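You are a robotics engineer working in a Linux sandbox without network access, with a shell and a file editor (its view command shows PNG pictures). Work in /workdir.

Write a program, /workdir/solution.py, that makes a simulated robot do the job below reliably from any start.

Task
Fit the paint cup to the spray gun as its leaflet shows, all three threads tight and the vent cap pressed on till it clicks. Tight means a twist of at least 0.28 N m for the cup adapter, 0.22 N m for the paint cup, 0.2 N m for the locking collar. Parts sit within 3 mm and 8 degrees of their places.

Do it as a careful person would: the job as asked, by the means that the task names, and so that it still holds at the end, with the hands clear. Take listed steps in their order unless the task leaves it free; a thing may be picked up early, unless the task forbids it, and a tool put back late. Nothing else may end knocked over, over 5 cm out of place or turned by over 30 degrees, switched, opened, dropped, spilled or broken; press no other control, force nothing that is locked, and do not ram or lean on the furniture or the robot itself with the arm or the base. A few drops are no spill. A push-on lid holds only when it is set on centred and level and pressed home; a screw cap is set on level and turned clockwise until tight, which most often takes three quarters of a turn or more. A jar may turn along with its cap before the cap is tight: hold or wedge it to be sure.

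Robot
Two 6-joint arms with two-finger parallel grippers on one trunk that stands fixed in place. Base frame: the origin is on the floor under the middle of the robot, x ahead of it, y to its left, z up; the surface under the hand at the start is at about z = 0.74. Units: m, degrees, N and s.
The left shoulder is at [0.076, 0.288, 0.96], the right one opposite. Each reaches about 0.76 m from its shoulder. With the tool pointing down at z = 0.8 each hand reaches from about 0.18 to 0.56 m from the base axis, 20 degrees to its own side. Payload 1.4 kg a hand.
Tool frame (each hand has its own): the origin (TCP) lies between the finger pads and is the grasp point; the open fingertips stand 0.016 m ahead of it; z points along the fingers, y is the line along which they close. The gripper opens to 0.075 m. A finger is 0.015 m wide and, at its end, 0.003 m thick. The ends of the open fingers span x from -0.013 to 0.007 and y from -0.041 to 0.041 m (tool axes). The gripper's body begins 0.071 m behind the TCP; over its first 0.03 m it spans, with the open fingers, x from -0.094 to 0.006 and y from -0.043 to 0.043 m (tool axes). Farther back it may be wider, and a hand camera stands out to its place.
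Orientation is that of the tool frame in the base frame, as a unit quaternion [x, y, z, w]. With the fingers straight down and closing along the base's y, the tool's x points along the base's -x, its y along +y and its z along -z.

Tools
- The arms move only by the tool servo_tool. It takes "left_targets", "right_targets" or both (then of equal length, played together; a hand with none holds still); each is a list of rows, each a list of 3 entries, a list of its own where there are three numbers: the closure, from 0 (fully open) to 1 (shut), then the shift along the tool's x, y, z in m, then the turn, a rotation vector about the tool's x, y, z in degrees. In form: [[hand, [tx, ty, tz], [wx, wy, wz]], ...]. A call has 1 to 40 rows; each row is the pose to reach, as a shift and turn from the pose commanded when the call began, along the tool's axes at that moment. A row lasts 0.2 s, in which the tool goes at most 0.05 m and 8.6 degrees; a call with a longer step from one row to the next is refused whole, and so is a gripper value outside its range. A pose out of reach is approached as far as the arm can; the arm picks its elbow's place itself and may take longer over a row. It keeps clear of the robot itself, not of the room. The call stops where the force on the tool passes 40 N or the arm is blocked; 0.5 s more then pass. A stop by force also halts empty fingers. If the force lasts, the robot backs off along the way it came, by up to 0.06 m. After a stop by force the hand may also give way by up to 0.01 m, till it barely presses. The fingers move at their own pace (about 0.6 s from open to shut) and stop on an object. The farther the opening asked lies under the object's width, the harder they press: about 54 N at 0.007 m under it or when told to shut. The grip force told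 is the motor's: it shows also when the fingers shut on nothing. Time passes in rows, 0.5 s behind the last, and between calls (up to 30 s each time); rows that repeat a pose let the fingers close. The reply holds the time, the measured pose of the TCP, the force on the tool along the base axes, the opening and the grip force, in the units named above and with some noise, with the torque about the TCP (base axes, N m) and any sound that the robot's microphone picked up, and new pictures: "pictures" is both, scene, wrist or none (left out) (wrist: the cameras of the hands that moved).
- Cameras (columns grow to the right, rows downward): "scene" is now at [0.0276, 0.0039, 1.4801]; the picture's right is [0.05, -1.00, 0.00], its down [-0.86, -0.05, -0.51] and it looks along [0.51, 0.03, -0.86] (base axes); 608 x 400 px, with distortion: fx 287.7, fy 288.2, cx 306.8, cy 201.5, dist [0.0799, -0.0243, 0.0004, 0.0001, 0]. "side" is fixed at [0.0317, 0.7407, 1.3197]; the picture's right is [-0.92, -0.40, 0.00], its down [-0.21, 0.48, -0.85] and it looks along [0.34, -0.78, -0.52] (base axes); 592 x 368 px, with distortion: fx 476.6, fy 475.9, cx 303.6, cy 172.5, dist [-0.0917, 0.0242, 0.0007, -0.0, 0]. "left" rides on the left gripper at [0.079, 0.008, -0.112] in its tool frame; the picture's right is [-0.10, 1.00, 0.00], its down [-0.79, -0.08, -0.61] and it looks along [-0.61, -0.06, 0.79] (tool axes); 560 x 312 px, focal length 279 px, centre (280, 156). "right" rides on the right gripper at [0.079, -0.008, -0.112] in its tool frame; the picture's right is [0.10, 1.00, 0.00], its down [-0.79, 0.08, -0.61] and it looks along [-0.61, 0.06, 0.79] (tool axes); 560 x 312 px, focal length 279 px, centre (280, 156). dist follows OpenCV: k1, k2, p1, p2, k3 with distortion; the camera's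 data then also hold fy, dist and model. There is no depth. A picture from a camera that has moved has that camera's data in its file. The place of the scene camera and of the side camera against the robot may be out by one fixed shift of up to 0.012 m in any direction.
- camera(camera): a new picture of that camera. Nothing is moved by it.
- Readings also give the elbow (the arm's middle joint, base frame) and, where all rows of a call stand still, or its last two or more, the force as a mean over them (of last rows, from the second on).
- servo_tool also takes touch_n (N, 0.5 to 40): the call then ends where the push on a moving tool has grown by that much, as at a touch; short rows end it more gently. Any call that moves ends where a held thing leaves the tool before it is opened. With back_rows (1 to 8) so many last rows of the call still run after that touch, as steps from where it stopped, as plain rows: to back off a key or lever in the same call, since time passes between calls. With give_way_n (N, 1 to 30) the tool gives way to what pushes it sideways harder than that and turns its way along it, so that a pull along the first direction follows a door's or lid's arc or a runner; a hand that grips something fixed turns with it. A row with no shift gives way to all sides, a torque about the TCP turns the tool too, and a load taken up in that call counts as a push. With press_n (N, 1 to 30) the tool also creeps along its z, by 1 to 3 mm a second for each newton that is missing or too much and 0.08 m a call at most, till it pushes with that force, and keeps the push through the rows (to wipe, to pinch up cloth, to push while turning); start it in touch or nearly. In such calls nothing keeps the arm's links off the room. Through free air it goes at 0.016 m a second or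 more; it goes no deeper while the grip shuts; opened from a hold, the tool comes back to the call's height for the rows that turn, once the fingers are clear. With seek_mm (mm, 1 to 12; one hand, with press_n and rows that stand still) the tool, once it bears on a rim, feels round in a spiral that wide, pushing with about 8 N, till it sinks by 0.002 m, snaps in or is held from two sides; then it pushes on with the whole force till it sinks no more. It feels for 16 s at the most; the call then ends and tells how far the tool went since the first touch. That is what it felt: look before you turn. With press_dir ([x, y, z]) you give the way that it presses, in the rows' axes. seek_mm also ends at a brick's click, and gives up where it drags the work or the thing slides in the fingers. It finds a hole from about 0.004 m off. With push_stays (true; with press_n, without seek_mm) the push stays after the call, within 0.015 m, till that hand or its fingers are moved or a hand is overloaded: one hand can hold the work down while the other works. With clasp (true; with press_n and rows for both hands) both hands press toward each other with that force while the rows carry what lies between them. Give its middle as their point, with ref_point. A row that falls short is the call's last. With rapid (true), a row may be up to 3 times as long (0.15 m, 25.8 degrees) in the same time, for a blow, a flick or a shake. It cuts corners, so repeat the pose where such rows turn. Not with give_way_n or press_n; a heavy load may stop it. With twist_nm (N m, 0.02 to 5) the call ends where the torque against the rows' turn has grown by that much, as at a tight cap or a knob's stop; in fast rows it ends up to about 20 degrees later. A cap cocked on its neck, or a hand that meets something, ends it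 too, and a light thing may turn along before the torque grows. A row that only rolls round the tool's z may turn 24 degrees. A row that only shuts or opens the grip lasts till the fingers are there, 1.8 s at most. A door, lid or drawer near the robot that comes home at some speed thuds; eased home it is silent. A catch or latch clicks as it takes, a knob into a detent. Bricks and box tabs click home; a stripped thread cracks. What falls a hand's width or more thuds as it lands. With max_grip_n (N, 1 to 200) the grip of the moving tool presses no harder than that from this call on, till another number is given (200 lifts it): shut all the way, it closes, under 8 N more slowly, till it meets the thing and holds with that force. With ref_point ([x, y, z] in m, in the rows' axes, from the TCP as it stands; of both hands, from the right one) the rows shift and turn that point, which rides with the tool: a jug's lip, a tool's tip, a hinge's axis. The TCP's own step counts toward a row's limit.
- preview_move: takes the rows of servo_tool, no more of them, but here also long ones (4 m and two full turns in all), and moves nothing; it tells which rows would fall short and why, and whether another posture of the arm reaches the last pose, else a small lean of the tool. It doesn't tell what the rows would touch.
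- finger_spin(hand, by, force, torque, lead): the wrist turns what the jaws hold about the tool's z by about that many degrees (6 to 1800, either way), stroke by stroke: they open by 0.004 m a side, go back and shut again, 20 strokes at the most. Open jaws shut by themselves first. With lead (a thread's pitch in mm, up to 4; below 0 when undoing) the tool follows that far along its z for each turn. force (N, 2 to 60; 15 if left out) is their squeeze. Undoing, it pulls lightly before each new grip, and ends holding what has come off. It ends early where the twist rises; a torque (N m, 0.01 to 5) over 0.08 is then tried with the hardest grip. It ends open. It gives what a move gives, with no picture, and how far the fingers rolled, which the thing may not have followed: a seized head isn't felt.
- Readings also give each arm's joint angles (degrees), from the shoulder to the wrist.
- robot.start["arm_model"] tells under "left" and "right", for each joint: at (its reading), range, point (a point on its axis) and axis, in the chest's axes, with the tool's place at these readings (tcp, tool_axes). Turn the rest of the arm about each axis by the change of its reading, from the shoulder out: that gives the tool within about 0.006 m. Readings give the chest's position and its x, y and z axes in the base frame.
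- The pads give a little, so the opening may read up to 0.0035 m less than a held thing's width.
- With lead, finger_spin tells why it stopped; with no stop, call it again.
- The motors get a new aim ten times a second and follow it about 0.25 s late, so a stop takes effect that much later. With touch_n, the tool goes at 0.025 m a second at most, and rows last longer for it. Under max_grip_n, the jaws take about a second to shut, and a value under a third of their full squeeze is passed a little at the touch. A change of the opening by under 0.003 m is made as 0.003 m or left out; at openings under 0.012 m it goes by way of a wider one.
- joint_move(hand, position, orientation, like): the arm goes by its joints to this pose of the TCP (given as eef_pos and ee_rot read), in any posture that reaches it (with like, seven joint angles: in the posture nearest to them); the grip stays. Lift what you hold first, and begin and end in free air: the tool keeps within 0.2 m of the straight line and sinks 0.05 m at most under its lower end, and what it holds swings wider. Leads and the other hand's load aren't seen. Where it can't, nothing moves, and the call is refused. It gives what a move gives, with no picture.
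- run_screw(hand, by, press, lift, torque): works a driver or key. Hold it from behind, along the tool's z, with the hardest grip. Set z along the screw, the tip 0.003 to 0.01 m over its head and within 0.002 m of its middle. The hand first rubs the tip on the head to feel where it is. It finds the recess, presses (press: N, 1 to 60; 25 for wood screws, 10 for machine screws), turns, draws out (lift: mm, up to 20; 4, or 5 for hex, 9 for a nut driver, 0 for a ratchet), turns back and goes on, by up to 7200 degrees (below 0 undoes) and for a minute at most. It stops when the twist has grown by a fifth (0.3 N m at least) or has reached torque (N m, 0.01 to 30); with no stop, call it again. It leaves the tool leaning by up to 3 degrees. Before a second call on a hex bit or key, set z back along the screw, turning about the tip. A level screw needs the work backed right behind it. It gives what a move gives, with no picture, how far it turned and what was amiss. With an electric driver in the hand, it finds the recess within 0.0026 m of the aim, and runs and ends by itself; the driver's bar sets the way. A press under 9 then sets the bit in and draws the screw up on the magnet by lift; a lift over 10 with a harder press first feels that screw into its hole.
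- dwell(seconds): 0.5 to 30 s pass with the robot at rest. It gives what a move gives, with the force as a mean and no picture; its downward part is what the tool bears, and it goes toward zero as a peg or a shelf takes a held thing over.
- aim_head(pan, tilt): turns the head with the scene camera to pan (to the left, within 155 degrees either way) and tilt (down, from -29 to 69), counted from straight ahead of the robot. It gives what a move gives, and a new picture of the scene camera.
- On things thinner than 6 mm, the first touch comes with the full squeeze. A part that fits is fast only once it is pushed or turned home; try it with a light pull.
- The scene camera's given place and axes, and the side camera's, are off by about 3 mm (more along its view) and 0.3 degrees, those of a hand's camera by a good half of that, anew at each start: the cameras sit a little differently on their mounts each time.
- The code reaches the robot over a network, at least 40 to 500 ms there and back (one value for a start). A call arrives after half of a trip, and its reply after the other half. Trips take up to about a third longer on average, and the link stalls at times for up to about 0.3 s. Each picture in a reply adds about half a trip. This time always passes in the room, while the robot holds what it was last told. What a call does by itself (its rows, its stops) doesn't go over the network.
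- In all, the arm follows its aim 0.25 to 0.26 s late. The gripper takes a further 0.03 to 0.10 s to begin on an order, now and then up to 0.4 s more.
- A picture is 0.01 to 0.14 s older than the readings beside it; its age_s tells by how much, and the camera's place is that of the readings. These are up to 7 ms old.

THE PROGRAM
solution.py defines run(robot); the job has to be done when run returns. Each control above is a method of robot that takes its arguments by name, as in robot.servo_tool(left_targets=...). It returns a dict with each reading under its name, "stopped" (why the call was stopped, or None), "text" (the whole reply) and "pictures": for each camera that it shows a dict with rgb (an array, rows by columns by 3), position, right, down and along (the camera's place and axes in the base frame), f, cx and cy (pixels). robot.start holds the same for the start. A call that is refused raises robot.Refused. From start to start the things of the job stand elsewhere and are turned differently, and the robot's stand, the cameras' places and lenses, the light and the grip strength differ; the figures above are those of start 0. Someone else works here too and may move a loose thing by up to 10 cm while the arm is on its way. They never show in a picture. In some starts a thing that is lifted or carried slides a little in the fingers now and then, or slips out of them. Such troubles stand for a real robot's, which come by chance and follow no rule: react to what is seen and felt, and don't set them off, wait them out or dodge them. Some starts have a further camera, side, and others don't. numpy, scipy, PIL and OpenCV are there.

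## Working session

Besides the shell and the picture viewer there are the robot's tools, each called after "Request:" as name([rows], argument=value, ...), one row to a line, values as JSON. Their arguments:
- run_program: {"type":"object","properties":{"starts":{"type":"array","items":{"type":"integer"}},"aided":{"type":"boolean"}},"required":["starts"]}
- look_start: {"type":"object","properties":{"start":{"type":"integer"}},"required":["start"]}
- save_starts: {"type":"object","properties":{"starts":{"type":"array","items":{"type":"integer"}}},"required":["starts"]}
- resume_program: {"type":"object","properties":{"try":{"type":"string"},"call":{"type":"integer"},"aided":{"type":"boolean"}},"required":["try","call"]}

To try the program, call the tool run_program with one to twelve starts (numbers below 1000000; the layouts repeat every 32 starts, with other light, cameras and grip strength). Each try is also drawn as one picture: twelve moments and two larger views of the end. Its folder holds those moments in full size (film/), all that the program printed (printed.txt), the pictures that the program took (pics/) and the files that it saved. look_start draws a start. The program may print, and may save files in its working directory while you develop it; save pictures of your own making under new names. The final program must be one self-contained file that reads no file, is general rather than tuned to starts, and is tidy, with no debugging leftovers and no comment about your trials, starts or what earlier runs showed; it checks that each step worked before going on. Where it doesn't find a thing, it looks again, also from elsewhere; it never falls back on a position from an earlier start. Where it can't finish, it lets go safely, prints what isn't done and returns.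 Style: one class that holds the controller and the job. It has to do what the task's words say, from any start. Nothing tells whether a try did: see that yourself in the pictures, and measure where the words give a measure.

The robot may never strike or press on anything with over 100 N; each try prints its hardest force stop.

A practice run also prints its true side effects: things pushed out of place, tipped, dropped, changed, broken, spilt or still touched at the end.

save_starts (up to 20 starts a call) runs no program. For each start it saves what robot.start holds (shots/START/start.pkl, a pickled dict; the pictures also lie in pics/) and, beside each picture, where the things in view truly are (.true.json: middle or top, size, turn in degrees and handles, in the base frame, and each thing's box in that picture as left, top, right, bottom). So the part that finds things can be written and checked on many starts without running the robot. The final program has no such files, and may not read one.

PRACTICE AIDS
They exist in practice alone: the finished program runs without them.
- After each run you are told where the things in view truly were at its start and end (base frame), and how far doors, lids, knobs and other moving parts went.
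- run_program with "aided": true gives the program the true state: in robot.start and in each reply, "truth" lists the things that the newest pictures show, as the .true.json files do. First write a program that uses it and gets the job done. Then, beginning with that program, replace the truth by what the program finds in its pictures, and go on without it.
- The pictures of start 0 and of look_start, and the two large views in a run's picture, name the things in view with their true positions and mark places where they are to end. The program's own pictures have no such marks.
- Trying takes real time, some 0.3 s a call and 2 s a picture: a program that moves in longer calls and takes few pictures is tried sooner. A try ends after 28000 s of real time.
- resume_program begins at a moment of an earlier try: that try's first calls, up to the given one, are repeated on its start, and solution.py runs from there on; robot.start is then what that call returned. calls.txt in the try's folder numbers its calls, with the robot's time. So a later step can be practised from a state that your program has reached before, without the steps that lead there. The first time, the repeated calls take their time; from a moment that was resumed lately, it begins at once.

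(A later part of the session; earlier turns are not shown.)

```bash
cd /workdir && sed -n 1,330p job.py
```

```text
from det import *

# ---------------------------------------------------------------- the room
CAMERA_PLACE = np.array([0.079, 0.0, -0.112])
PINCH = np.array([-0.001, 0.0, 0.010])
SLIM = 0.8
GRIP_FORCE = 25
STIFFNESS = np.array([80.0, 80, 80, 10, 10, 10])
SURVEY = [(0.30, 0.38, 0.90, -10, 0, 0), (0.40, 0.33, 0.92, -60, 15, 15), (0.40, 0.22, 0.96, 5, 25, -15),
          (0.40, 0.10, 0.97, -45, 25, -10), (0.33, 0.0, 0.97, 20, 20, 0), (0.24, 0.08, 0.95, -10, 0, 20),
          (0.24, 0.2, 0.89, -50, 5, -15), (0.29, 0.25, 0.87, 15, -5, 10)]


def readings(reply, hand):
    """An arm's joint angles, TCP and tool axes as a reply tells them."""
    return (np.radians(reply[hand + "_joint angles"])[JOINTS], np.array(reply[hand + "_eef_pos"]),
            Rotation.from_quat(reply[hand + "_ee_rot"]).as_matrix())


def carried(thing, place, axes):
    """A body given in tool axes, in the base frame."""
    return body(thing.shape, place + axes @ thing.origin, axes @ thing.axis)


def in_tool(thing, place, axes):
    return body(thing.shape, (thing.origin - place) @ axes, thing.axis @ axes)


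def grips(kit, pitch):
    """Ways to pinch a part with the fingers at this angle to its axis: level, length of contact, lowest level."""
    up = pointing(0, pitch)[2]
    dip = max((PINCH - corner) @ up for corner in ([0.006, 0, 0.016], [-0.007, 0, 0.016], [0.007, 0, 0]))
    band, found = np.arange(kit.band[1], kit.band[2] + 1e-6, 0.0005), []
    for level in np.arange(kit.lowest + dip - 0.036, kit.band[2] + 0.008, 0.0015):
        x, _, z = (PINCH + (band - level)[:, None] * up).T
        contact = 0.0005 * ((x > -0.008) & (x < 0.006) & (z > -0.012) & (z < 0.0155)).sum()
        if contact >= 0.004:
            found.append((level, contact, level - dip))
    return found


def poses_round(thing, turns, pitch, level):
    """Tool poses that pinch a body at a level, from these bearings round its axis."""
    axes = np.column_stack([*across(thing.axis), thing.axis]) @ pointing(turns, pitch)
    return thing.origin + np.multiply.outer(level, thing.axis) - axes @ PINCH, axes


class Setback(Exception):
    """A step went wrong and has to be taken up again."""


class NoWay(Setback):
    """A move could not be planned; nothing has moved."""


class SprayGunJob:
    """Drives both arms through the leaflet's steps, checking each one in the hand cameras."""

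    def __init__(self, robot):
        self.robot, self.reply = robot, robot.start
        self.errors = {hand: np.zeros(len(ERROR_SPREAD)) for hand in SIDE}
        self.aim = {hand: self.read_pose(hand) for hand in SIDE}
        self.closure = dict.fromkeys(SIDE, 0.0)
        self.held = dict.fromkeys(SIDE)
        self.loose, self.stack, self.blocks = {}, [], []
        self.table = 0.74
        self.random = np.random.default_rng(0)

    # ------------------------------------------------------------ readings and pictures

    def call(self, control, **arguments):
        self.reply = getattr(self.robot, control)(**arguments)
        return self.reply

    def read_pose(self, hand):
        return readings(self.reply, hand)[1:]

    def width(self, hand):
        return self.reply[hand + "_grip_width"]

    def pose(self, hand, reply=None):
        q, place, axes = readings(reply or self.reply, hand)
        return corrected(SIDE[hand], q, self.errors[hand], place, axes)

    def joints(self, hand):
        return self.solve(hand, *self.pose(hand))

    def in_hand(self, hand):
        return carried(self.held[hand], *self.pose(hand))

    def look(self, hand):
        """A picture from a hand's camera, taken with the arm at rest."""
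        return self.view(hand, self.call("servo_tool", pictures="wrist", **self.rows(hand, [self.aim[hand]])))

    def view(self, hand, reply):
        picture = reply["pictures"][hand]
        view = Record(camera=hand, q=readings(reply, hand)[0], read_eye=np.array(picture["position"]),
                      read_axes=Rotation.from_matrix(np.c_[picture["right"], picture["down"], picture["along"]]).as_matrix(),
                      focal=picture["f"], centre=np.array([picture["cx"], picture["cy"]]) - 0.5, slack=0.0007,
                      rgb=picture["rgb"], image=cv2.GaussianBlur(picture["rgb"].astype(np.float32), (0, 0), 0.6), maps={},
                      hands=[(*self.pose(one, reply), reply[one + "_grip_width"]) for one in SIDE], blocks=self.blocks)
        place_camera(view, self.errors[hand])
        return view

    # ------------------------------------------------------------ where the arms can be

    def solve(self, hand, place, axes):
        return inverse(SIDE[hand], place - arm_shift(SIDE[hand], self.errors[hand]), axes)

    def slack(self, hand, q):
        """How far (degrees) the joints are from their ends, from a stretched elbow and from a wrist's flip."""
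        read = q - self.errors[hand][:6]
        ends = np.degrees(np.minimum(read - JOINT_LOW, JOINT_HIGH - read)) - [0, 0, 0, 1.5, 20, 0]
        return np.minimum(ends.min(-1), np.degrees(q[..., 2]) - 24)

    def obstacles(self, skip=()):
        return [thing for thing in [*self.loose.values(), *self.stack] if all(thing is not one for one in skip)]

    def room_distance(self, points, skip=()):
        """Distance of points from the table and everything on it."""
        shape, points = points.shape[:-1], points.reshape(-1, 3)
        nearest = points[:, 2] - self.table
        for block in self.blocks:
            nearest = np.minimum(nearest, box_distance(block, points))
        for thing in self.obstacles(skip):
            offset = points - middle(thing)
            near = np.einsum("ni,ni->n", offset, offset) < (thing.shape.reach + 0.08) ** 2
            nearest[near] = np.minimum(nearest[near], distance(thing, points[near]))
        return nearest.reshape(shape)

    def balls(self, hand, q, width):
        return arm_balls(SIDE[hand], q, width) + arm_shift(SIDE[hand], self.errors[hand])

    def body_clearance(self, hand, q, width, other=True):
        """Room left between an arm and the robot's trunk, its own upper arm and the other arm."""
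        balls, joints = arm_balls(SIDE[hand], q - self.errors[hand][:6], width), forward(SIDE[hand], q)[2]
        trunk = np.linalg.norm(np.maximum(balls[..., ::2] - [0.16, 0.89], 0), axis=-1)
        shoulder, elbow = joints[..., None, 1, :], joints[..., None, 2, :]
        own = np.minimum(segment_distance(arm_base(SIDE[hand]) - 0.1 * UP, arm_base(SIDE[hand]), balls) - 0.065,
                         segment_distance(shoulder, elbow, balls) - 0.05)
        own[..., len(HAND_BALLS):] = 1
        nearest = (np.minimum(trunk, own) - BALL_RADII).min(-1)
        if other:
            far = arm_balls(SIDE[OTHER[hand]], readings(self.reply, OTHER[hand])[0], self.width(OTHER[hand]))
            some = np.r_[0:len(HAND_BALLS) - 8:4, len(HAND_BALLS) - 8:len(BALL_RADII)]
            gaps = np.linalg.norm(balls[..., some, None, :] - far[some], axis=-1) - BALL_RADII[some]
            nearest = np.minimum(nearest, (gaps.min(-1) - BALL_RADII[some]).min(-1) - 0.05)
        return nearest

    def clearance(self, hand, q, width, skip=(), load=None, other=True):
        """Room left round an arm, and round what it carries, at these joint angles (any batch)."""
        nearest = (self.room_distance(self.balls(hand, q, width), skip) - BALL_RADII).min(-1)
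        if load is not None:
            place, axes = forward(SIDE[hand], q)[:2]
            place = place + arm_shift(SIDE[hand], self.errors[hand])
            points = place[..., None, :] + rim_points(load) @ np.swapaxes(axes, -1, -2)
            nearest = np.minimum(nearest, self.room_distance(points, skip).min(-1))
        return np.minimum(nearest, self.body_clearance(hand, q, width, other) + 0.01)

    # ------------------------------------------------------------ moving

    def to_read(self, hand, q):
        """The pose that the readings show when the joints truly stand at q."""
        read = q - joint_errors(SIDE[hand], q, self.errors[hand])
        return forward(SIDE[hand], q - joint_errors(SIDE[hand], read, self.errors[hand]))[:2]

    def rows(self, hand, poses):
        (place, axes), turn, rows = self.aim[hand], np.zeros(3), []
        for p, a in poses:
            short = log(axes.T @ a)
            turn = min(short, short - 2 * np.pi * unit(short), key=lambda way: np.linalg.norm(way - turn))
            rows.append([self.closure[hand], ((p - place) @ axes).tolist(), np.degrees(turn).tolist()])
        return {hand + "_targets": rows}

    def play(self, hand, poses, **options):
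        """Send poses, as the readings tell them, as rows; returns why the call stopped, or None."""
        for start in range(0, len(poses), 40):
            batch = poses[start:start + 40]
            reply = self.call("servo_tool", **self.rows(hand, batch), **options)
            stopped = reply["stopped"] or ("out of reach" if "short by" in reply["text"] else None)
            self.aim[hand] = self.read_pose(hand) if stopped or "press_n" in options else batch[-1]
            if stopped:
                return stopped
        return None

    def slide(self, hand, shift, turn=np.zeros(3), pivot=None, step=0.02, rest=0, **options):
        """Move the tool from its present aim by a shift and a turn about a pivot, in the true base frame."""
        place, axes = self.pose(hand)
        pivot = place if pivot is None else pivot
        sweep = np.linalg.norm(shift) + np.linalg.norm(np.cross(turn, place - pivot))
        count = int(max(1, np.ceil(sweep / step), np.ceil(np.degrees(np.linalg.norm(turn)) / 8)))
        turns = rot(np.outer(np.arange(count + 1) / count, turn))
        places = pivot + np.outer(np.arange(count + 1) / count, shift) + turns @ (place - pivot)
        (p0, a0), *reads = [self.to_read(hand, q) for q in self.solve(hand, places, turns @ axes)]
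        aim_place, aim_axes = self.aim[hand]
        poses = [(aim_place + p - p0, a @ a0.T @ aim_axes) for p, a in reads]
        return self.play(hand, poses + poses[-1:] * rest, **options)

    def slide_to(self, hand, place, axes, **options):
        here, now = self.pose(hand)
        return self.slide(hand, place - here, log(axes @ now.T), **options)

    def settle(self, hand, place, axes, within=0.001):
        for _ in range(3):
            here, now = self.pose(hand)
            if np.linalg.norm(place - here) < within and np.linalg.norm(log(axes @ now.T)) < 0.02:
                return
            self.slide_to(hand, place, axes, rest=1)

    def route(self, hand, goal, width):
        """The shortest smooth joint path found that keeps clear of everything, or None."""
        start, t = self.joints(hand), np.linspace(0, 1, 21)[:, None]
        ends = self.clearance(hand, np.array([start, goal]), width, load=self.held[hand])
        line, lift = start + t * (goal - start), np.radians([0, -25, 0, 0, 0, 0])
        for spread in (0, 0.3, 0.6, 1.0, 1.0, 1.5, 1.5, 2.0, 2.0):
            bends = spread * (lift * self.random.random((40 if spread else 1, 2, 1, 1)) + self.random.normal(
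                0, np.radians([20, 15, 25, 20, 12, 12]), (40 if spread else 1, 2, 1, 6)))
            paths = line + 3 * t * (1 - t) * ((1 - t) * bends[:, 0] + t * bends[:, 1])
            paths = paths[self.slack(hand, paths).min(1) > min(2, self.slack(hand, line[::20]).min() - 0.1)]
            lengths = np.linalg.norm(np.diff(paths, axis=1) * [3, 3, 2, 1, 1, 0.7], axis=2).sum(1)
            for path in paths[np.argsort(lengths)]:
                gone = np.r_[0, np.linalg.norm(np.diff(forward(SIDE[hand], path)[0], axis=0), axis=1).cumsum()]
                needed = np.minimum(0.02, np.minimum(ends[0] + 0.15 * gone, ends[1] + 0.15 * (gone[-1] - gone)) - 0.002)
                if (self.clearance(hand, path, width, load=self.held[hand]) > needed).all():
                    return path
        return None

    def travel(self, hand, place, axes):
        """Go to a pose through free air."""
        width = OPEN * (1 - self.closure[hand]) if self.held[hand] is None else self.width(hand)
        for _ in range(3):
            path = self.route(hand, self.solve(hand, place, axes), width)
            if path is None:
                break
            poses = self.paced(hand, path)
            preview = self.rows(hand, poses[::-1][::len(poses) // 40 + 1][::-1])
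            if "short by" not in self.preview(preview):
                stopped = self.play(hand, poses)
                if stopped:
                    raise Setback(f"the {hand} arm was stopped on its way: {stopped}")
                return
        raise NoWay(f"the {hand} arm found no clear way")

    def preview(self, rows):
        return self.robot.preview_move(**rows)["text"]

    def paced(self, hand, path):
        """A joint path as poses a row apart, with a soft start and end."""
        places, frames = forward(SIDE[hand], path)[:2]
        rows = np.maximum(np.linalg.norm(np.diff(places, axis=0), axis=1) / 0.04,
                          np.linalg.norm(log(frames[1:] @ np.swapaxes(frames[:-1], 1, 2)), axis=1) / 0.125)
        done = np.r_[0, rows.cumsum()]
        marks = np.r_[np.linspace(0, max(done[-1] - 0.5, 0), int(done[-1]) + 2)[:-1] + min(0.3, done[-1]),
                      max(done[-1] - 0.3, 0), done[-1]]
        poses = [self.to_read(hand, np.array([np.interp(mark, done, joint) for joint in path.T]))
                 for mark in np.sort(marks)]
        return self.lead_in(hand, poses[0]) + poses

    def lead_in(self, hand, pose):
        """Rows from the present aim toward a pose, where that is more than one row away."""
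        place, axes = self.aim[hand]
        shift, turn = pose[0] - place, log(pose[1] @ axes.T)
        count = int(max(np.linalg.norm(shift) / 0.04, np.linalg.norm(turn) / 0.125)) + 1
        return [(place + shift * i / count, rot(turn * i / count) @ axes) for i in range(1, count)]

    def set_opening(self, hand, width, force=None):
        self.closure[hand] = float(np.clip(1 - width / OPEN, 0, 1))
        self.play(hand, [self.aim[hand]], **({"max_grip_n": force} if force else {}))

    def park(self, hand):
        if self.held[hand] is None:
            self.closure[hand] = SLIM
        self.travel(hand, np.array([0.29, 0.33 * SIDE[hand], 0.98]), pointing(0, 10))

    def calibrate(self):
        """Look at the table from all round with each hand and work out what the readings are out by."""
        shots = []
        for hand in SIDE:
            self.park(hand)
        for hand, side in SIDE.items():
            for x, y, z, yaw, tilt, roll in SURVEY:
                self.travel(hand, np.array([x, y * side, z]), pointing(yaw * side, tilt, roll * side))
                shots.append((self.look(hand), self.reply))
            self.park(hand)
        self.errors, points = calibrate([view for view, _ in shots])
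        if len(points) < 150:
            raise RuntimeError("the hand cameras could not be calibrated")
        return [self.view(view.camera, reply) for view, reply in shots], points

    def set_gun(self, inlet, heading):
        """Put the gun, its stand and the board into the room, from the inlet's place."""
        axes, foot = about(2, heading), inlet.origin - INLET_OVER_BOARD * UP
        self.stack, self.table = [inlet, body(SPIGOT, inlet.origin, inlet.axis)], foot[2] - BOARD_THICKNESS
        self.board = box((-0.15, -0.349, -0.05), (0.11, 0.351, 0), foot, axes)
        self.blocks = [self.board, box((-0.019, -0.083, 0), (0.019, 0.051, 0.106), foot, axes),
                       box((-0.042, -0.095, 0), (0.042, 0.06, 0.008), foot, axes)]

    # ------------------------------------------------------------ planning views and grips

    def face(self, hand, target, span, elevation, avoid=(), skip=()):
        """Turn a camera on a point from about this far and this high (degrees), across other bearings."""
        yaw, tilt, away, sideways, ahead = combinations(np.arange(-120, 121, 12), np.arange(0, 81, 10),
                                                        span * np.array([1, 1.25, 1.6]), [-0.4, 0, 0.4], [0.35, 0.5])
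        axes = pointing(yaw, tilt)
        rays = np.einsum("nij,nj->ni", axes, unit(np.c_[-ahead, sideways, np.ones(len(yaw))]))
        eyes = target - away[:, None] * rays
        places = eyes - axes @ CAMERA_PLACE
        q = self.solve(hand, places, axes)
        cost = (np.abs(np.degrees(np.arcsin(-rays[:, 2])) - elevation) / 20 + 2 * away / span + np.abs(sideways)
                + 0.25 * np.linalg.norm(q - self.joints(hand), axis=1) - ahead)
        for bearing in avoid:
            cost += 3 * np.abs(rays @ bearing) ** 2
        order = [i for i in np.argsort(cost) if self.slack(hand, q[i]) > 4]
        self.closure[hand] = 0.0
        for start in range(0, len(order), 40):
            batch = np.array(order[start:start + 40])
            sight = target - np.linspace(0.04, away[batch], 16, axis=1)[..., None] * rays[batch, None]
            far = self.balls(OTHER[hand], self.joints(OTHER[hand]), self.width(OTHER[hand]))
            behind = np.linalg.norm(sight[:, 1:, None] - far, axis=-1) - BALL_RADII
            good = ((self.clearance(hand, q[batch], OPEN) > 0.02) & (behind.min((1, 2)) > 0.012)
                    & (self.room_distance(sight, skip).min(1) > 0.008))
            for i in batch[good][:3]:
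                with suppress(NoWay):
                    return self.travel(hand, places[i], axes[i])
        raise NoWay(f"the {hand} hand found nowhere to look from")

    def seat(self, name, rise=0.0):
        """Where a part belongs on the gun, or so far over that."""
        inlet = self.stack[0]
        return body(PARTS[name].shape, inlet.origin + (PARTS[name].seat + rise) * inlet.axis, inlet.axis)
```

```bash
cd /workdir && sed -n 331,640p job.py
```

```text
    def free_turns(self, hand, goals, pitch, level, width, skip=()):
        """Bearings from which a grip can hold a part at all of these places, with the joints' slack there."""
        turns = np.arange(0, 360, 5.0)
        q = np.array([self.solve(hand, *poses_round(goal, turns, pitch, level)) for goal in goals])
        slack = self.slack(hand, q).min(0)
        good = slack > 3
        if good.any():
            good[good] = self.clearance(hand, q[:, good], width, skip, other=False).min(0) > 0.0005
        return turns[good], slack[good]

    def pick_options(self, name, pitches):
        """Every clear way to grip a loose part where it lies."""
        thing, kit, options = self.loose[name], PARTS[name], []
        ways = [(pitch, *way) for pitch in pitches for way in grips(kit, pitch)]
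        turn, way = combinations(np.arange(0, 360, 10.0), np.arange(len(ways)))
        pitch, level, contact, lowest = np.array(ways)[way].T
        places, axes = poses_round(thing, turn, pitch, level)
        opening = min(OPEN, 2 * kit.band[0] + 0.02)
        lean = np.degrees(np.arcsin(np.abs(axes[:, 2, 1])))
        for hand in SIDE:
            q = self.solve(hand, places, axes)
            slack = np.minimum(self.slack(hand, q), self.slack(hand, self.solve(hand, places + 0.03 * UP, axes)))
            index = np.flatnonzero((slack > 3) & (axes[:, 2, 2] < -0.3) & (lean < 45))
            if not len(index):
                continue
            balls = self.balls(hand, q[index], opening)
            gaps = self.room_distance(balls, [thing]) - BALL_RADII
            tips = np.r_[HAND_BALLS[:, 2] > 0, np.zeros(len(LINK_SHARES), bool)]
            tip_gap, hand_gap = gaps[:, tips].min(1), gaps[:, ~tips].min(1)
            clear = (tip_gap > 0.0005) & (hand_gap > 0.004) & ((distance(thing, balls) - BALL_RADII).min(1) > 0.003)
            clear[clear] = self.body_clearance(hand, q[index[clear]], opening, other=False) > 0.003
            merit = (np.minimum(contact[index], 0.014) / 0.005 + np.minimum(hand_gap, 0.015) / 0.008
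                     + np.minimum(tip_gap, 0.002) / 0.003 + np.minimum(slack[index], 15) / 15 - lean[index] / 30)
            options += [Record(hand=hand, place=places[i], axes=axes[i], pitch=pitch[i], level=level[i],
                               lowest=lowest[i], opening=opening, merit=score)
                        for i, score in zip(index[clear], merit[clear])]
        return sorted(options, key=lambda option: -option.merit)

    def plan_fitting(self, name):
        """The best grip with which a part can be both picked up and set on the gun, or None."""
        kit, known, best = PARTS[name], {}, None
        goals = [self.seat(name), self.seat(name, kit.entry - kit.seat + 0.025)]
        for option in self.pick_options(name, [*range(0, 61, 5), 70, 80, 90]):
            if option.lowest < kit.lowest - 1e-6 or (best and option.merit + 2 < best.total):
                continue
            key = option.hand, option.pitch, option.level
            if key not in known:
                known[key] = self.free_turns(option.hand, goals, option.pitch, option.level,
                                             2 * kit.band[0] + 0.008, [self.loose[name]])
            option.turns, option.slacks = known[key]
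            if len(option.turns):
                option.total = (option.merit + min(option.slacks.max(), 15) / 15 - option.pitch / 60
                                + min(len(option.turns), 20) / 20)
                best = option if best is None or option.total > best.total else best
        return best

    # ------------------------------------------------------------ picking up

    def back_off(self, hand, place, axes, width, gap=0.035, skip=()):
        """The shift, up or back along the fingers, that takes a hand most clearly away from a pose."""
        shifts = gap * unit(np.array([UP, UP - axes[:, 2], -axes[:, 2]]))
        q = self.solve(hand, place + np.linspace(0.2, 1, 5)[:, None, None] * shifts, np.broadcast_to(axes, (5, 3, 3, 3)))
        room = self.clearance(hand, q, width, skip)
        merit = np.minimum(room.min(0), 0.004) + 0.1 * np.minimum(room[-1], 0.02) - (self.slack(hand, q).min(0) < 1)
        return shifts[np.argmax(merit - [0, 1e-5, 2e-5])]

    def pick(self, name, grip):
        """Pinch a loose part and lift it; False if it is no longer where it was, or was missed."""
        hand, thing, kit = grip.hand, self.loose[name], PARTS[name]
        shift = self.back_off(hand, grip.place, grip.axes, grip.opening, 0.03)
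        self.closure[hand] = 1 - grip.opening / OPEN
        self.travel(hand, grip.place + shift, grip.axes)
        planned = middle(thing)
        views = self.look(hand)
        search([thing], views, 0.005, self.obstacles([thing]))
        seen = group([thing], 0.002, 3)
        fit([seen], views, others=self.obstacles([thing]))
        self.note("before", name, seen)
        place = grip.place + middle(thing) - planned
        self.slide_to(hand, place + 0.15 * shift, grip.axes, step=0.012, rest=1)
        self.slide_to(hand, place, grip.axes, rest=1)
        self.settle(hand, place, grip.axes)
        self.set_opening(hand, 0, force=GRIP_FORCE)
        self.show(hand, "shut")
        held = in_tool(self.loose.pop(name), *self.pose(hand))
        held.origin[1], held.axis = 0, unit(held.axis * [1, 0, 1])
        self.held[hand] = held
        return not self.slide(hand, 0.03 * UP, step=0.012) and abs(self.width(hand) - 2 * kit.band[0] + 0.001) < 0.004

    # ------------------------------------------------------------ fitting

    def holding_pose(self, hand, goal, bearing):
        """The tool pose that brings the held part to a goal, with the hand on the side that these tool axes have."""
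        held = self.held[hand]
        axes = rot(swing(bearing @ held.axis, goal.axis)) @ bearing
        return goal.origin - axes @ held.origin, axes

    def watch(self, name, hand, span=0.005):
        """Measure the held part against the gun: in its own hand's camera, and from two sides in the other's."""
        other, watching, bearings = OTHER[hand], [], []
        target = self.in_hand(hand).origin
        for _ in range(2):
            self.face(other, target, 0.19, 12, bearings, self.stack)
            watching += self.look(other)
            bearings.append(unit((target - watching[-1].eye) * [1, 1, 0]))
        own, thing = self.look(hand)[0], self.in_hand(hand)
        groups = line_up(thing, self.stack, own, watching, span)
        self.held[hand] = in_tool(thing, *self.pose(hand))
        self.note("line", name, groups, [own, *watching], hand)
        return groups

    def lean_on(self, hand, places, axes, forces, point, **options):
        """Go through true tool poses while pushing with these forces at a point given in tool axes."""
        poses = []
        for place, frame, force in zip(places, axes, np.broadcast_to(forces, np.shape(places))):
            q = self.solve(hand, place, frame)
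            tcp, _, joints, hinges = forward(SIDE[hand], q)
            poses.append(self.to_read(hand, q + np.cross(hinges, tcp + frame @ point - joints) @ force / STIFFNESS))
        return self.play(hand, self.lead_in(hand, poses[0]) + poses, **options)

    def offset(self, name, hand):
        """Where the held part's foot is from its seat: sideways, and how high."""
        seat = self.seat(name)
        off = self.in_hand(hand).origin - seat.origin
        return off - (off @ seat.axis) * seat.axis, off @ seat.axis

    def bring(self, name, grip):
        """Carry the held part to just over the gun, with the other hand watching."""
        hand, kit = grip.hand, PARTS[name]
        top = max(self.stack, key=lambda thing: thing.origin[2] + thing.shape.high)
        over = (top.origin - self.stack[0].origin) @ top.axis + top.shape.high - kit.seat
        good = grip.turns[grip.slacks >= min(grip.slacks.max() - 2, 15)]
        bearings = poses_round(self.seat(name), good, grip.pitch, grip.level)[1]
        bearing = bearings[np.argmax(bearings[:, :, 1] @ pointing(-45 * SIDE[hand], 0)[:, 1])]
        self.travel(hand, *self.holding_pose(hand, self.seat(name, over + 0.010), bearing))

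    def steer(self, name, hand, rise, aside=0.0, step=0.001, **options):
        """Move the held part, upright, to a height over its seat."""
        thing, goal = self.in_hand(hand), self.seat(name, rise)
        turn = swing(thing.axis, goal.axis)
        shift = goal.origin + aside - thing.origin
        self.slide(hand, shift, turn * (np.linalg.norm(turn) > 0.008), thing.origin,
                   max(step, np.linalg.norm(shift) / 6), **options)
        return self.offset(name, hand)

    def enter(self, name, hand):
        """Dab the held part on its mate, lifting and aiming anew each time, until it slips in."""
        kit, up = PARTS[name], self.stack[0].axis
        entry = kit.entry - kit.seat
        for attempt in range(30):
            if attempt % 10 == 0:
                self.steer(name, hand, entry + 0.005)
                self.watch(name, hand, 0.008)
                for rise in (0.004, 0.002, 0.002):
                    side, height = self.steer(name, hand, entry + rise)
                    self.show(hand, "  hover")
                    if np.linalg.norm(side) < 0.0006 and height < entry + 0.0035:
                        break
                self.slide(hand, -(height - entry + 0.005) * up - 0.5 * side, step=0.001)
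            else:
                place, axes = self.aim[hand]
                self.play(hand, [(place - 0.5 * side + rise * up, axes)
                                 for rise in (0.005, 0.009, 0.009, 0.006, 0.004, 0.002, 0.001, 0.0)])
            side, height = self.offset(name, hand)
            self.show(hand, f"dab {attempt}")
            if height > entry - 0.002 and self.lag(hand) @ up < 0.003:
                self.slide(hand, -0.003 * up, step=0.001)
                side, height = self.offset(name, hand)
                self.show(hand, "  more")
            if height < entry - 0.002:
                return True
            if attempt % 10 == 9:
                self.slide(hand, 0.009 * up, step=0.005)
        return False

    def lag(self, hand):
        return self.read_pose(hand)[0] - self.aim[hand][0]

    def sink(self, name, hand):
        """Lower the held part until it stops following; returns how far the aim has gone beyond that."""
        up, beyond = self.stack[0].axis, 0.0
        for _ in range(20):
            height = self.offset(name, hand)[1]
            drop = float(np.clip(height / 2, 0.003, 0.01))
            self.slide(hand, -drop * up, step=0.002)
            beyond = max(0.0, beyond + drop - (height - self.offset(name, hand)[1]))
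            self.show(hand, f"sink {beyond * 1000:.1f}")
            if beyond > 0.01 or (beyond > 0.004 and self.reply[hand + "_ft_force"] @ up > 3):
                break
        return beyond

    def let_go(self, hand, name):
        """Stop pushing, then open the fingers just clear of the part."""
        self.play(hand, self.lead_in(hand, self.read_pose(hand)) + [self.read_pose(hand)])
        self.set_opening(hand, 2 * PARTS[name].band[0] + 0.012)
        self.held[hand] = None

    def withdraw(self, hand):
        self.slide(hand, self.back_off(hand, *self.pose(hand), self.width(hand), 0.04))

    # ------------------------------------------------------------ screwing and pressing

    def plan_turning(self, name):
        """The grip that turns a part on the gun best, with its first bearing and how far it can go clockwise."""
        kit, plans = PARTS[name], []
        for pitch in range(0, 71, 5):
            ways = [way for way in grips(kit, pitch) if way[2] >= kit.lowest - 1e-6]
            level, contact, _ = max(ways, key=lambda way: (round(min(way[1], 0.016), 4), way[0]), default=(0, 0, 0))
            for hand in SIDE if contact else ():
                free = set(self.free_turns(hand, [self.seat(name), self.seat(name, 0.025)], pitch, level,
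                                           2 * kit.band[0] + 0.012)[0])
                for first in free:
                    arc = 5 * next(k for k in range(1, 42) if k > 40 or (first - 5 * k) % 360 not in free) - 5
                    plans.append(Record(hand=hand, pitch=pitch, level=level, first=first, arc=arc,
                                        merit=2 * np.log(arc + 1) - pitch / 20 + min(contact, 0.016) / 0.008))
        best = max(plans, key=lambda plan: plan.merit, default=None)
        if best is None or best.arc < 25:
            raise RuntimeError(f"neither hand can turn the {name}")
        return best

    def twist(self, hand, readings=1):
        """The torque about the gun's axis with which the held part resists a clockwise turn."""
        inlet, torques = self.stack[0], []
        for count in range(readings):
            if count:
                self.call("dwell", seconds=0.5)
            lever = self.pose(hand)[0] - inlet.origin
            torques.append((self.reply[hand + "_torque"] + np.cross(lever, self.reply[hand + "_ft_force"])) @ inlet.axis)
        return np.mean(torques)

    def bearing_of(self, hand):
        u, v = across(self.stack[0].axis)
        y = self.pose(hand)[1][:, 1]
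        return np.degrees(np.arctan2(-y @ u, y @ v))

    def swivel(self, hand, degrees, **options):
        """Turn a hand about the gun's axis, anticlockwise."""
        inlet = self.stack[0]
        return self.slide(hand, np.zeros(3), np.radians(degrees) * inlet.axis, inlet.origin, **options)

    def room_to_turn(self, plan):
        return (self.bearing_of(plan.hand) - plan.first + plan.arc + 60) % 360 - 60

    def take_hold(self, name, plan, force, rise):
        """Turn the open hand back to its first bearing and grip the part there."""
        hand = plan.hand
        self.swivel(hand, plan.arc - self.room_to_turn(plan))
        self.settle(hand, *poses_round(self.seat(name, rise), plan.first, plan.pitch, plan.level), within=0.0015)
        self.set_opening(hand, 0, force)
        if abs(self.width(hand) - 2 * PARTS[name].band[0] + 0.001) > 0.004:
            raise Setback(f"the {name} is not where it should be on the gun")

    def screw(self, name, rise):
        """Run a part down its thread with a light grip, then tighten it in small steps with a firm one."""
        kit, plan = PARTS[name], self.plan_turning(name)
        hand, turned = plan.hand, 0.0
        self.note("turning", name, plan)
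        self.park(OTHER[hand])
        place, axes = poses_round(self.seat(name, rise), plan.first - plan.arc / 2, plan.pitch, plan.level)
        self.set_opening(hand, 2 * kit.band[0] + 0.012)
        shift = self.back_off(hand, place, axes, self.width(hand))
        self.travel(hand, place + shift, axes)
        self.slide_to(hand, place + 0.3 * shift, axes)
        self.slide_to(hand, place, axes, step=0.006)
        while True:
            self.take_hold(name, plan, 14, rise * max(0.0, 1 - turned / (360 * kit.turns)))
            self.slide(hand, -0.003 * self.stack[0].axis)
            snug = False
            while not snug and (room := self.room_to_turn(plan)) > 10:
                stopped = self.swivel(hand, -room, twist_nm=0.1)
                turned += room - self.room_to_turn(plan)
                self.show(hand, f"turn {turned:.0f} tw {self.twist(hand):.2f}")
                if not stopped:
                    break
                self.swivel(hand, -4)
                snug = self.twist(hand, 2) > 0.12
                self.show(hand, f"  snug {snug} tw {self.twist(hand):.2f}")
            self.let_go(hand, name)
            if snug and self.tighten(name, plan):
                break
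            if turned > 360 * (kit.turns + 1.5):
                raise Setback(f"the {name} turns without getting tight")
        self.withdraw(hand)

    def tighten(self, name, plan):
        hand, wanted = plan.hand, PARTS[name].twist + 0.13
        self.take_hold(name, plan, 200 if PARTS[name].band[0] < 0.02 else 35, 0.0)
        twist = 0.0
        while twist < wanted and self.room_to_turn(plan) > max(3, plan.arc - 70):
            self.swivel(hand, -float(np.clip((wanted - twist) / 0.06, 1.5, 4)))
            twist = self.twist(hand)
            if twist > wanted - 0.05:
                twist = self.twist(hand, 4)
            self.show(hand, f"tight {plan.arc - self.room_to_turn(plan):.1f} tw {twist:.2f}")
        self.let_go(hand, name)
        return twist >= wanted

    def press_home(self, name, hand):
        """Push the held part down harder and harder until it clicks."""
        self.set_opening(hand, 0, 200)
        place, axes = self.holding_pose(hand, self.seat(name), self.pose(hand)[1])
        for force in range(3, 37, 3):
            forces = np.outer([force - 2, force - 1, force, force], -self.stack[0].axis)
            stopped = self.lean_on(hand, [place] * 4, [axes] * 4, forces, self.held[hand].origin)
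            self.show(hand, f"press {force}")
            if "click" in self.reply["text"] or stopped:
                break
        return "click" in self.reply["text"]
```

```bash
cd /workdir && cat devj.py d0.py d7.py ex9.py ex10.py b.sh lg.sh sm.sh tools.py; ls runs
```

```text
from job import *
import pickle, os, json, copy, time
from PIL import Image
np.set_printoptions(precision=1,suppress=True,linewidth=200)
def truth_body(name,t,axis=UP):
    sh=PARTS[name].shape; return body(sh,np.array(t['centre'])-sh.middle*np.array(axis),axis)
def leaflet_block(t):
    x,y,z=t['centre']; ax=about(2,np.radians(t['yaw']+90)); foot=np.array([x,y,0.74])-ax@[0.0965,0,0]
    return box((0,-0.21,0),(0.05,0.21,0.3),foot,ax@about(1,np.radians(27)))
def draw(view,things,nudge=0,size=240,others=(),half=None,at=None):
    t=things[0]; at=middle(t) if at is None else at; c=project(view,at+nudge); half=(half or t.shape.reach*1.15)*view.focal/max(0.05,(at-view.eye)@view.axes[:,2])*(1+0.25*np.linalg.norm((c-view.centre)/view.focal)); s=size/2/half
    M=np.array([[-s,0,size/2+s*c[0]],[0,-s,size/2+s*c[1]]]) if view.camera in SIDE else np.array([[s,0,size/2-s*c[0]],[0,s,size/2-s*c[1]]])
    im=cv2.warpAffine(view.rgb,M,(size,size),flags=cv2.INTER_CUBIC); im=(255*(im/255.)**0.7).astype(np.uint8)
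    for t in things:
        e=seen_outline(t,view,[o for o in list(things)+list(others) if o is not t]); uv=(project(view,t.origin+e.points+nudge))@M[:,:2].T+M[:,2]
        for p,r in zip(uv,e.rim): cv2.circle(im,(int(round(p[0]*8)),int(round(p[1]*8))),5,(255,0,255) if r else (0,255,255),-1,8,3)
    return im
def sheet(ims,n=6,name='/workdir/tmp/m.png'):
    ims=list(ims)
    if not ims: return
    while len(ims)%n: ims.append(ims[0]*0)
    Image.fromarray(np.vstack([np.hstack(ims[i:i+n]) for i in range(0,len(ims),n)])).save(name)
SHAPES={'boss':BOSS,'spigot':SPIGOT,**{k:v.shape for k,v in PARTS.items()}}
class P(pickle.Pickler):
    def persistent_id(s,o):
        if isinstance(o,Record):
            for k,v in SHAPES.items():
                if o is v: return k
class U(pickle.Unpickler):
    def persistent_load(s,k): return SHAPES[k]
def dump(o,f):
    with open(f,'wb') as g: P(g).dump(o)
def undump(f):
    with open(f,'rb') as g: return U(g).load()
def revive(v):
    v.image=cv2.GaussianBlur(v.rgb.astype(np.float32),(0,0),0.6); v.maps={}; return v
NOISE=('left_','right_','clock','chest','head','left joints allow','right joints allow','hardest press','stops so far')
class Dev(SprayGunJob):
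    def __init__(s,robot):
        super().__init__(robot); s.T={}; s.n=0; s.ims=[]; s.views=[]; s.calls=[]; s.f=open('log.txt','w'); s.truth(); s.tag=''
    def truth(s):
        for t in s.reply.get('truth',[]): s.T[t['name']]=t
    def say(s,*a): print(f"[{s.n} {s.reply['clock']:.0f}]",*a,file=s.f,flush=True)
    def call(s,c,**k):
        r=super().call(c,**k); s.n+=1; s.truth(); s.calls.append((c,k,{a:b for a,b in r.items() if a!='pictures'},dict(s.aim)))
        t=[l for l in r['text'].split('\n') if l.strip() and not l.startswith(NOISE)]
        if c!='camera' and t: s.say('   >',' | '.join(t)[:400])
        return r
    def preview(s,rows):
        t=super().preview(rows); s.n+=1; s.calls.append(('preview',rows,dict(s.calls[-1][2] if s.calls else {}),dict(s.aim)))
        if 'short by' in t: s.say('   PREVIEW',' | '.join(l for l in t.split('\n') if l.strip() and not l.startswith(NOISE))[:500])
        return t
    def view(s,c,p):
        v=super().view(c,p); v.eye0=v.eye; w=copy.copy(v); w.stack=[copy.copy(t) for t in s.stack]; w.held={h:t and s.in_hand(h) for h,t in s.held.items()}; del w.image,w.maps; w.T=dict(s.T); w.n=s.n; w.tag=s.tag; w.state=copy.deepcopy([(k,t.origin,t.axis) for k,t in s.loose.items()]); s.views.append(w); return v
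    def pic(s,im,text):
        cv2.putText(im,text,(2,12),0,0.42,(255,255,0)); s.ims.append(im)
    def note(s,what,name,*a):
        if what=='before':
            g=a[0]; s.say(what,name,'sup %.2f n %d'%(g.support,g.seen),'moved',(g.pivot-g.first_pivot)*1000,'vs truth',(g.pivot-s.T[name]['centre'])*1000 if name in s.T else '')
        elif what=='line':
            gs,vs,h=a; t=gs[1].things[0]; top=s.stack[-1]; names=list(PARTS); i=names.index(name); ref=np.array(s.T[names[i-1]]['centre'] if i else np.add(s.T['spray gun']['centre'],[0,0.017,0.054]))
            e=((middle(t)-middle(top))-(np.array(s.T[name]['centre'])-ref))*1000
            s.say(what,name,'sup %.2f %.2f n %d %d'%(gs[0].support,gs[1].support,gs[0].seen,gs[1].seen),'vs truth',e,'ax',np.degrees(s.stack[0].axis[:2]),np.degrees(t.axis[:2]),'nudge',[np.round((v.eye-v.eye0)*1000,1).tolist() for v in vs[1:]],'az',[int(np.degrees(np.arctan2(*(t.origin-v.eye)[1::-1]))) for v in vs],'inlet',s.stack[0].origin*1000)
            for v in vs: s.pic(draw(v,gs[1].things+s.stack,at=gs[1].things[0].origin,half=max(0.025,gs[1].things[0].shape.reach*1.2)),f'{s.n} {name}')
        else: s.say(what,name,*a)
    def show(s,h,tag=''):
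        p,R=s.read_pose(h); r=s.reply; x=''
        if s.held[h] is not None and getattr(s,'name',None): x=(s.in_hand(h).origin-s.seat(s.name).origin)*1000
        s.say(tag,'part',x,'tcp',s.pose(h)[0]*1000,'lag',(p-s.aim[h][0])*1000,'F',r[h+'_ft_force'],'T',r[h+'_torque'],'w',r[h+'_grip_width'],r[h+'_finger_force'])
    def tr(s,name):
        t,g=s.T[name],s.T['spray gun']; s.say('   truth',name,'foot',(np.array(t['centre'])-[g['centre'][0],g['centre'][1],0.861+PARTS[name].shape.middle])*1000,'yaw',t['yaw'],'tilt',t['tilt'],'gun',g['centre'],g['yaw'],g['tilt'])
    def checkpoint(s,**extra):
        dump(({k:v for k,v in vars(s).items() if k not in('robot','reply','ims','views','calls','f')},extra),f'cp{s.n}.pkl'); s.say('CHECKPOINT',s.n,list(extra))
    def restore(s,f):
        d,extra=undump(f); vars(s).update(d); return extra
    def close(s):
        dump(s.views,'views.pkl'); pickle.dump(s.calls,open('calls.pkl','wb'))
        for i in range(0,len(s.ims),24): sheet(s.ims[i:i+24],6,f'sheet{i//24}.png')
    def setup(s):
        g=np.array(s.T['spray gun']['centre']); s.set_gun(body(BOSS,[g[0],g[1]+0.016,0.863]),0); s.blocks.append(leaflet_block(s.T.get('spray gun leaflet',dict(centre=[g[0]+0.25,g[1],0],yaw=-90))))
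        vs=s.calibrate(); bl=leaflet_block(s.T['spray gun leaflet'])
        def multi(things,vs,lean):
            t=things[0]; near=sorted([v for v in vs if len(seen_outline(t,v).points)>0.7*seen_outline(t,v).whole],key=lambda v:np.linalg.norm(v.eye-t.origin))[:4]
            search(things,near,0.01); gr=group(things,0.003,lean); fit([gr],near); return gr
        b=multi(s.stack,vs,0.5); s.say('inlet',b.support,(b.things[0].origin-g)*1000); s.set_gun(b.things[0],0); s.blocks.append(bl)
        for k in PARTS:
            b=multi([truth_body(k,s.T[k])],vs,1); s.say(k,'%.2f'%b.support,(b.pivot-s.T[k]['centre'])*1000); s.loose[k]=b.things[0]
from devj import *
import sys
def survey(run):
    vs=[revive(v) for v in undump(f'runs/{run}/views.pkl')]; errors,T=undump(f'runs/{run}/errors.pkl')
    if len(vs)==32:
        return vs[16:],None,errors,T
    for v in vs:
        v.blocks=[]; v.focal=v.focal[0]
        if v.camera in SIDE:
            place_camera(v,errors[v.camera]); k=list(SIDE).index(v.camera); p,R,w=v.hands[k]
            v.hands[k]=(*corrected(SIDE[v.camera],v.q,errors[v.camera],*forward(SIDE[v.camera],v.q)[:2]),w)
    return vs[:16],vs[16],errors,T
if __name__=='__main__':
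    vs,sc,e,T=survey(sys.argv[1])
    sheet([cv2.resize(v.rgb[::-1,::-1],(448,250),interpolation=cv2.INTER_AREA) for v in vs],4)
from det import *
from d0 import *
from d2 import room
from tools import truth
import glob
RUNS=sorted(r[5:] for r in glob.glob('runs/020_*')+glob.glob('runs/021_*'))
def sphere(step,low=0,high=180):
    return [a for t in np.arange(low,high+1,step) for a in cone(UP,t,max(1,int(round(360*np.sin(np.radians(t))/step))))]
def scene(run):
    vs,sc,e,T=survey(run); T={**truth(int(run.split('start')[1])%32),**T}
    inlet,blocks,ref=undump(f'runs/{run}/ref.pkl')
    for v in vs: v.blocks=blocks
    return vs,inlet,blocks,ref,T,e
if __name__=='__main__':
  for run in RUNS[int(sys.argv[1])::2]:
    vs,sc,e,T=survey(run); T={**truth(int(run.split('start')[1])%32),**T}
    pts=undump(f'runs/{run}/points.pkl') if os.path.exists(f'runs/{run}/points.pkl') else calibrate(vs)[1]
    inlet,sup,heading,blocks=room(vs,pts); g=np.array(T['spray gun']['centre']); off=inlet.origin-g-[0,0.017,0.046]
    for v in vs: v.blocks=blocks
    ref={}; out=[]
    for k,kit in PARTS.items():
        sh=kit.shape; c=np.array(T[k]['centre'])+off; near=best_views(body(sh,c-sh.middle*UP),vs,6); t=T[k]['tilt']
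        cands=[]
        for a in cone(UP,t,1 if t in(0,180) else int(10+50*np.sin(np.radians(t)))):
            b=body(sh,c-sh.middle*a,a); b.score=search([b],near,0.006) if near else 0; cands.append(b)
        b=max(cands,key=lambda b:b.score)
        if near: fit([group([b],0.003,4)],near); b.score=rating(b,near,[])
        ref[k]=b; out.append(f"{k.split()[-1][:4]} {t} n{len(near)} {b.score:.2f} h{height_over_ground(b,blocks[0])*1000:.1f}")
    dump((inlet,blocks,ref),f'runs/{run}/ref.pkl'); print(run[9:],len(pts),off*1000,'%.2f'%sup,'|'.join(out),flush=True)
from devj import *
def run(robot):
    j=Dev(robot)
    try:
        j.setup(); j.checkpoint()
        for name in list(PARTS):
            j.name=name; kit=PARTS[name]
            g=j.plan_fitting(name); h=g.hand; j.say(name,h,g.pitch,g.lowest,len(g.turns))
            j.park(OTHER[h]); ok=j.pick(name,g); j.show(h,f'picked {ok}')
            if not ok: break
            j.bring(name,g); j.checkpoint(g=g,name=name)
            if not j.enter(name,h): break
            beyond=j.sink(name,h); rise=j.offset(name,h)[1]
            j.look(h); j.show(h,'end'); j.tr(name); j.checkpoint(g=g,name=name,beyond=beyond)
            if name=='vent cap': j.say('click',j.press_home(name,h))
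            j.let_go(h,name); j.stack.append(j.seat(name,rise*bool(kit.twist))); j.withdraw(h)
            if kit.twist: j.stack.pop(); j.screw(name,rise); j.stack.append(j.seat(name))
            j.look(h,OTHER[h]); j.tr(name); j.checkpoint(name=name)
        for h in SIDE: j.park(h)
    finally: j.close()
from devj import *
def run(robot):
    j=Dev(robot)
    try:
        vs,pts=j.calibrate(); dump(pts,'points.pkl')
        dump((j.errors,j.T),'errors.pkl')
    finally: j.close()
#!/bin/bash
cd /workdir; ./build.sh geo.py vis.py slf.py parts.py $( [ -f det.py ] && echo det.py ) job.py devj.py "$@"
#!/bin/bash
# compact log: lg.sh run [from] [to]
awk -v a=${2:-0} -v b=${3:-99999} '{n=substr($1,2)+0; if(n>=a&&n<=b) print}' runs/$1/log.txt | sed -E 's/ tcp \[[^]]*\]//; s/ +/ /g; s/\[ /[/g; s/, / /g; s/ off \[0. 0. 0.\] ang 0.0//' | grep -v CHECKPOINT | cut -c1-${4:-190}
#!/bin/bash
# summary of a run
./lg.sh $1 ${2:-37} ${3:-9999} 220 | grep -v "hover\|sink\|shut\|before\|  truth\|  more" | sed -E 's/ T \[[^]]*\]//; s/ nudge.*//; s/ lag \[[^]]*\]//; s/namespace//; s/np.float64//g' | awk '{ if ($3=="dab"||$3=="turn"||$3=="tight"||$3=="snug"||$3=="press") { s=$0; sub(/^\[[0-9]+ [0-9]+\] /,"",s); if ($3!="press") sub(/ F \[.*/,"",s); sub(/ w 0.*/,"",s); sub(/ part ?/,"",s); printf "%s | ", s; nl=1 } else { if (nl) print ""; nl=0; print substr($0,1,170) } }'; echo
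import pickle, json, numpy as np, cv2
from PIL import Image
def load(n): return pickle.load(open(f'/workdir/shots/{n}/start.pkl','rb'))
def truth(n):
    T={}
    import glob
    for f in glob.glob(f'/workdir/shots/{n}/pics/*.true.json'):
        for t in json.load(open(f))['things']: T[t['name']]=t
    return T
def save(name,img,s=1):
    if s!=1: img=cv2.resize(img,None,fx=s,fy=s,interpolation=cv2.INTER_CUBIC)
    Image.fromarray(img).save('/workdir/tmp/'+name+'.png')
003_start0
004_start4
006_start31
006_start33
006_start4
007_start31
008_start11
008_start12
008_start15
008_start20
008_start27
008_start4
009_start4
010_start4
011_start4
012_start4
013_start33
013_start4
014_start33
014_start4
015_start4
016_start31
016_start33
016_start4
017_start31
017_start33
017_start4
018_start15
018_start17
018_start31
018_start4
019_start15
019_start17
019_start31
019_start4
020_start100
020_start101
020_start102
020_start103
020_start104
020_start105
020_start106
020_start107
020_start108
020_start109
020_start110
020_start111
021_start128
021_start130
021_start131
021_start146
021_start149
021_start151
021_start154
021_start155
021_start156
021_start157
```

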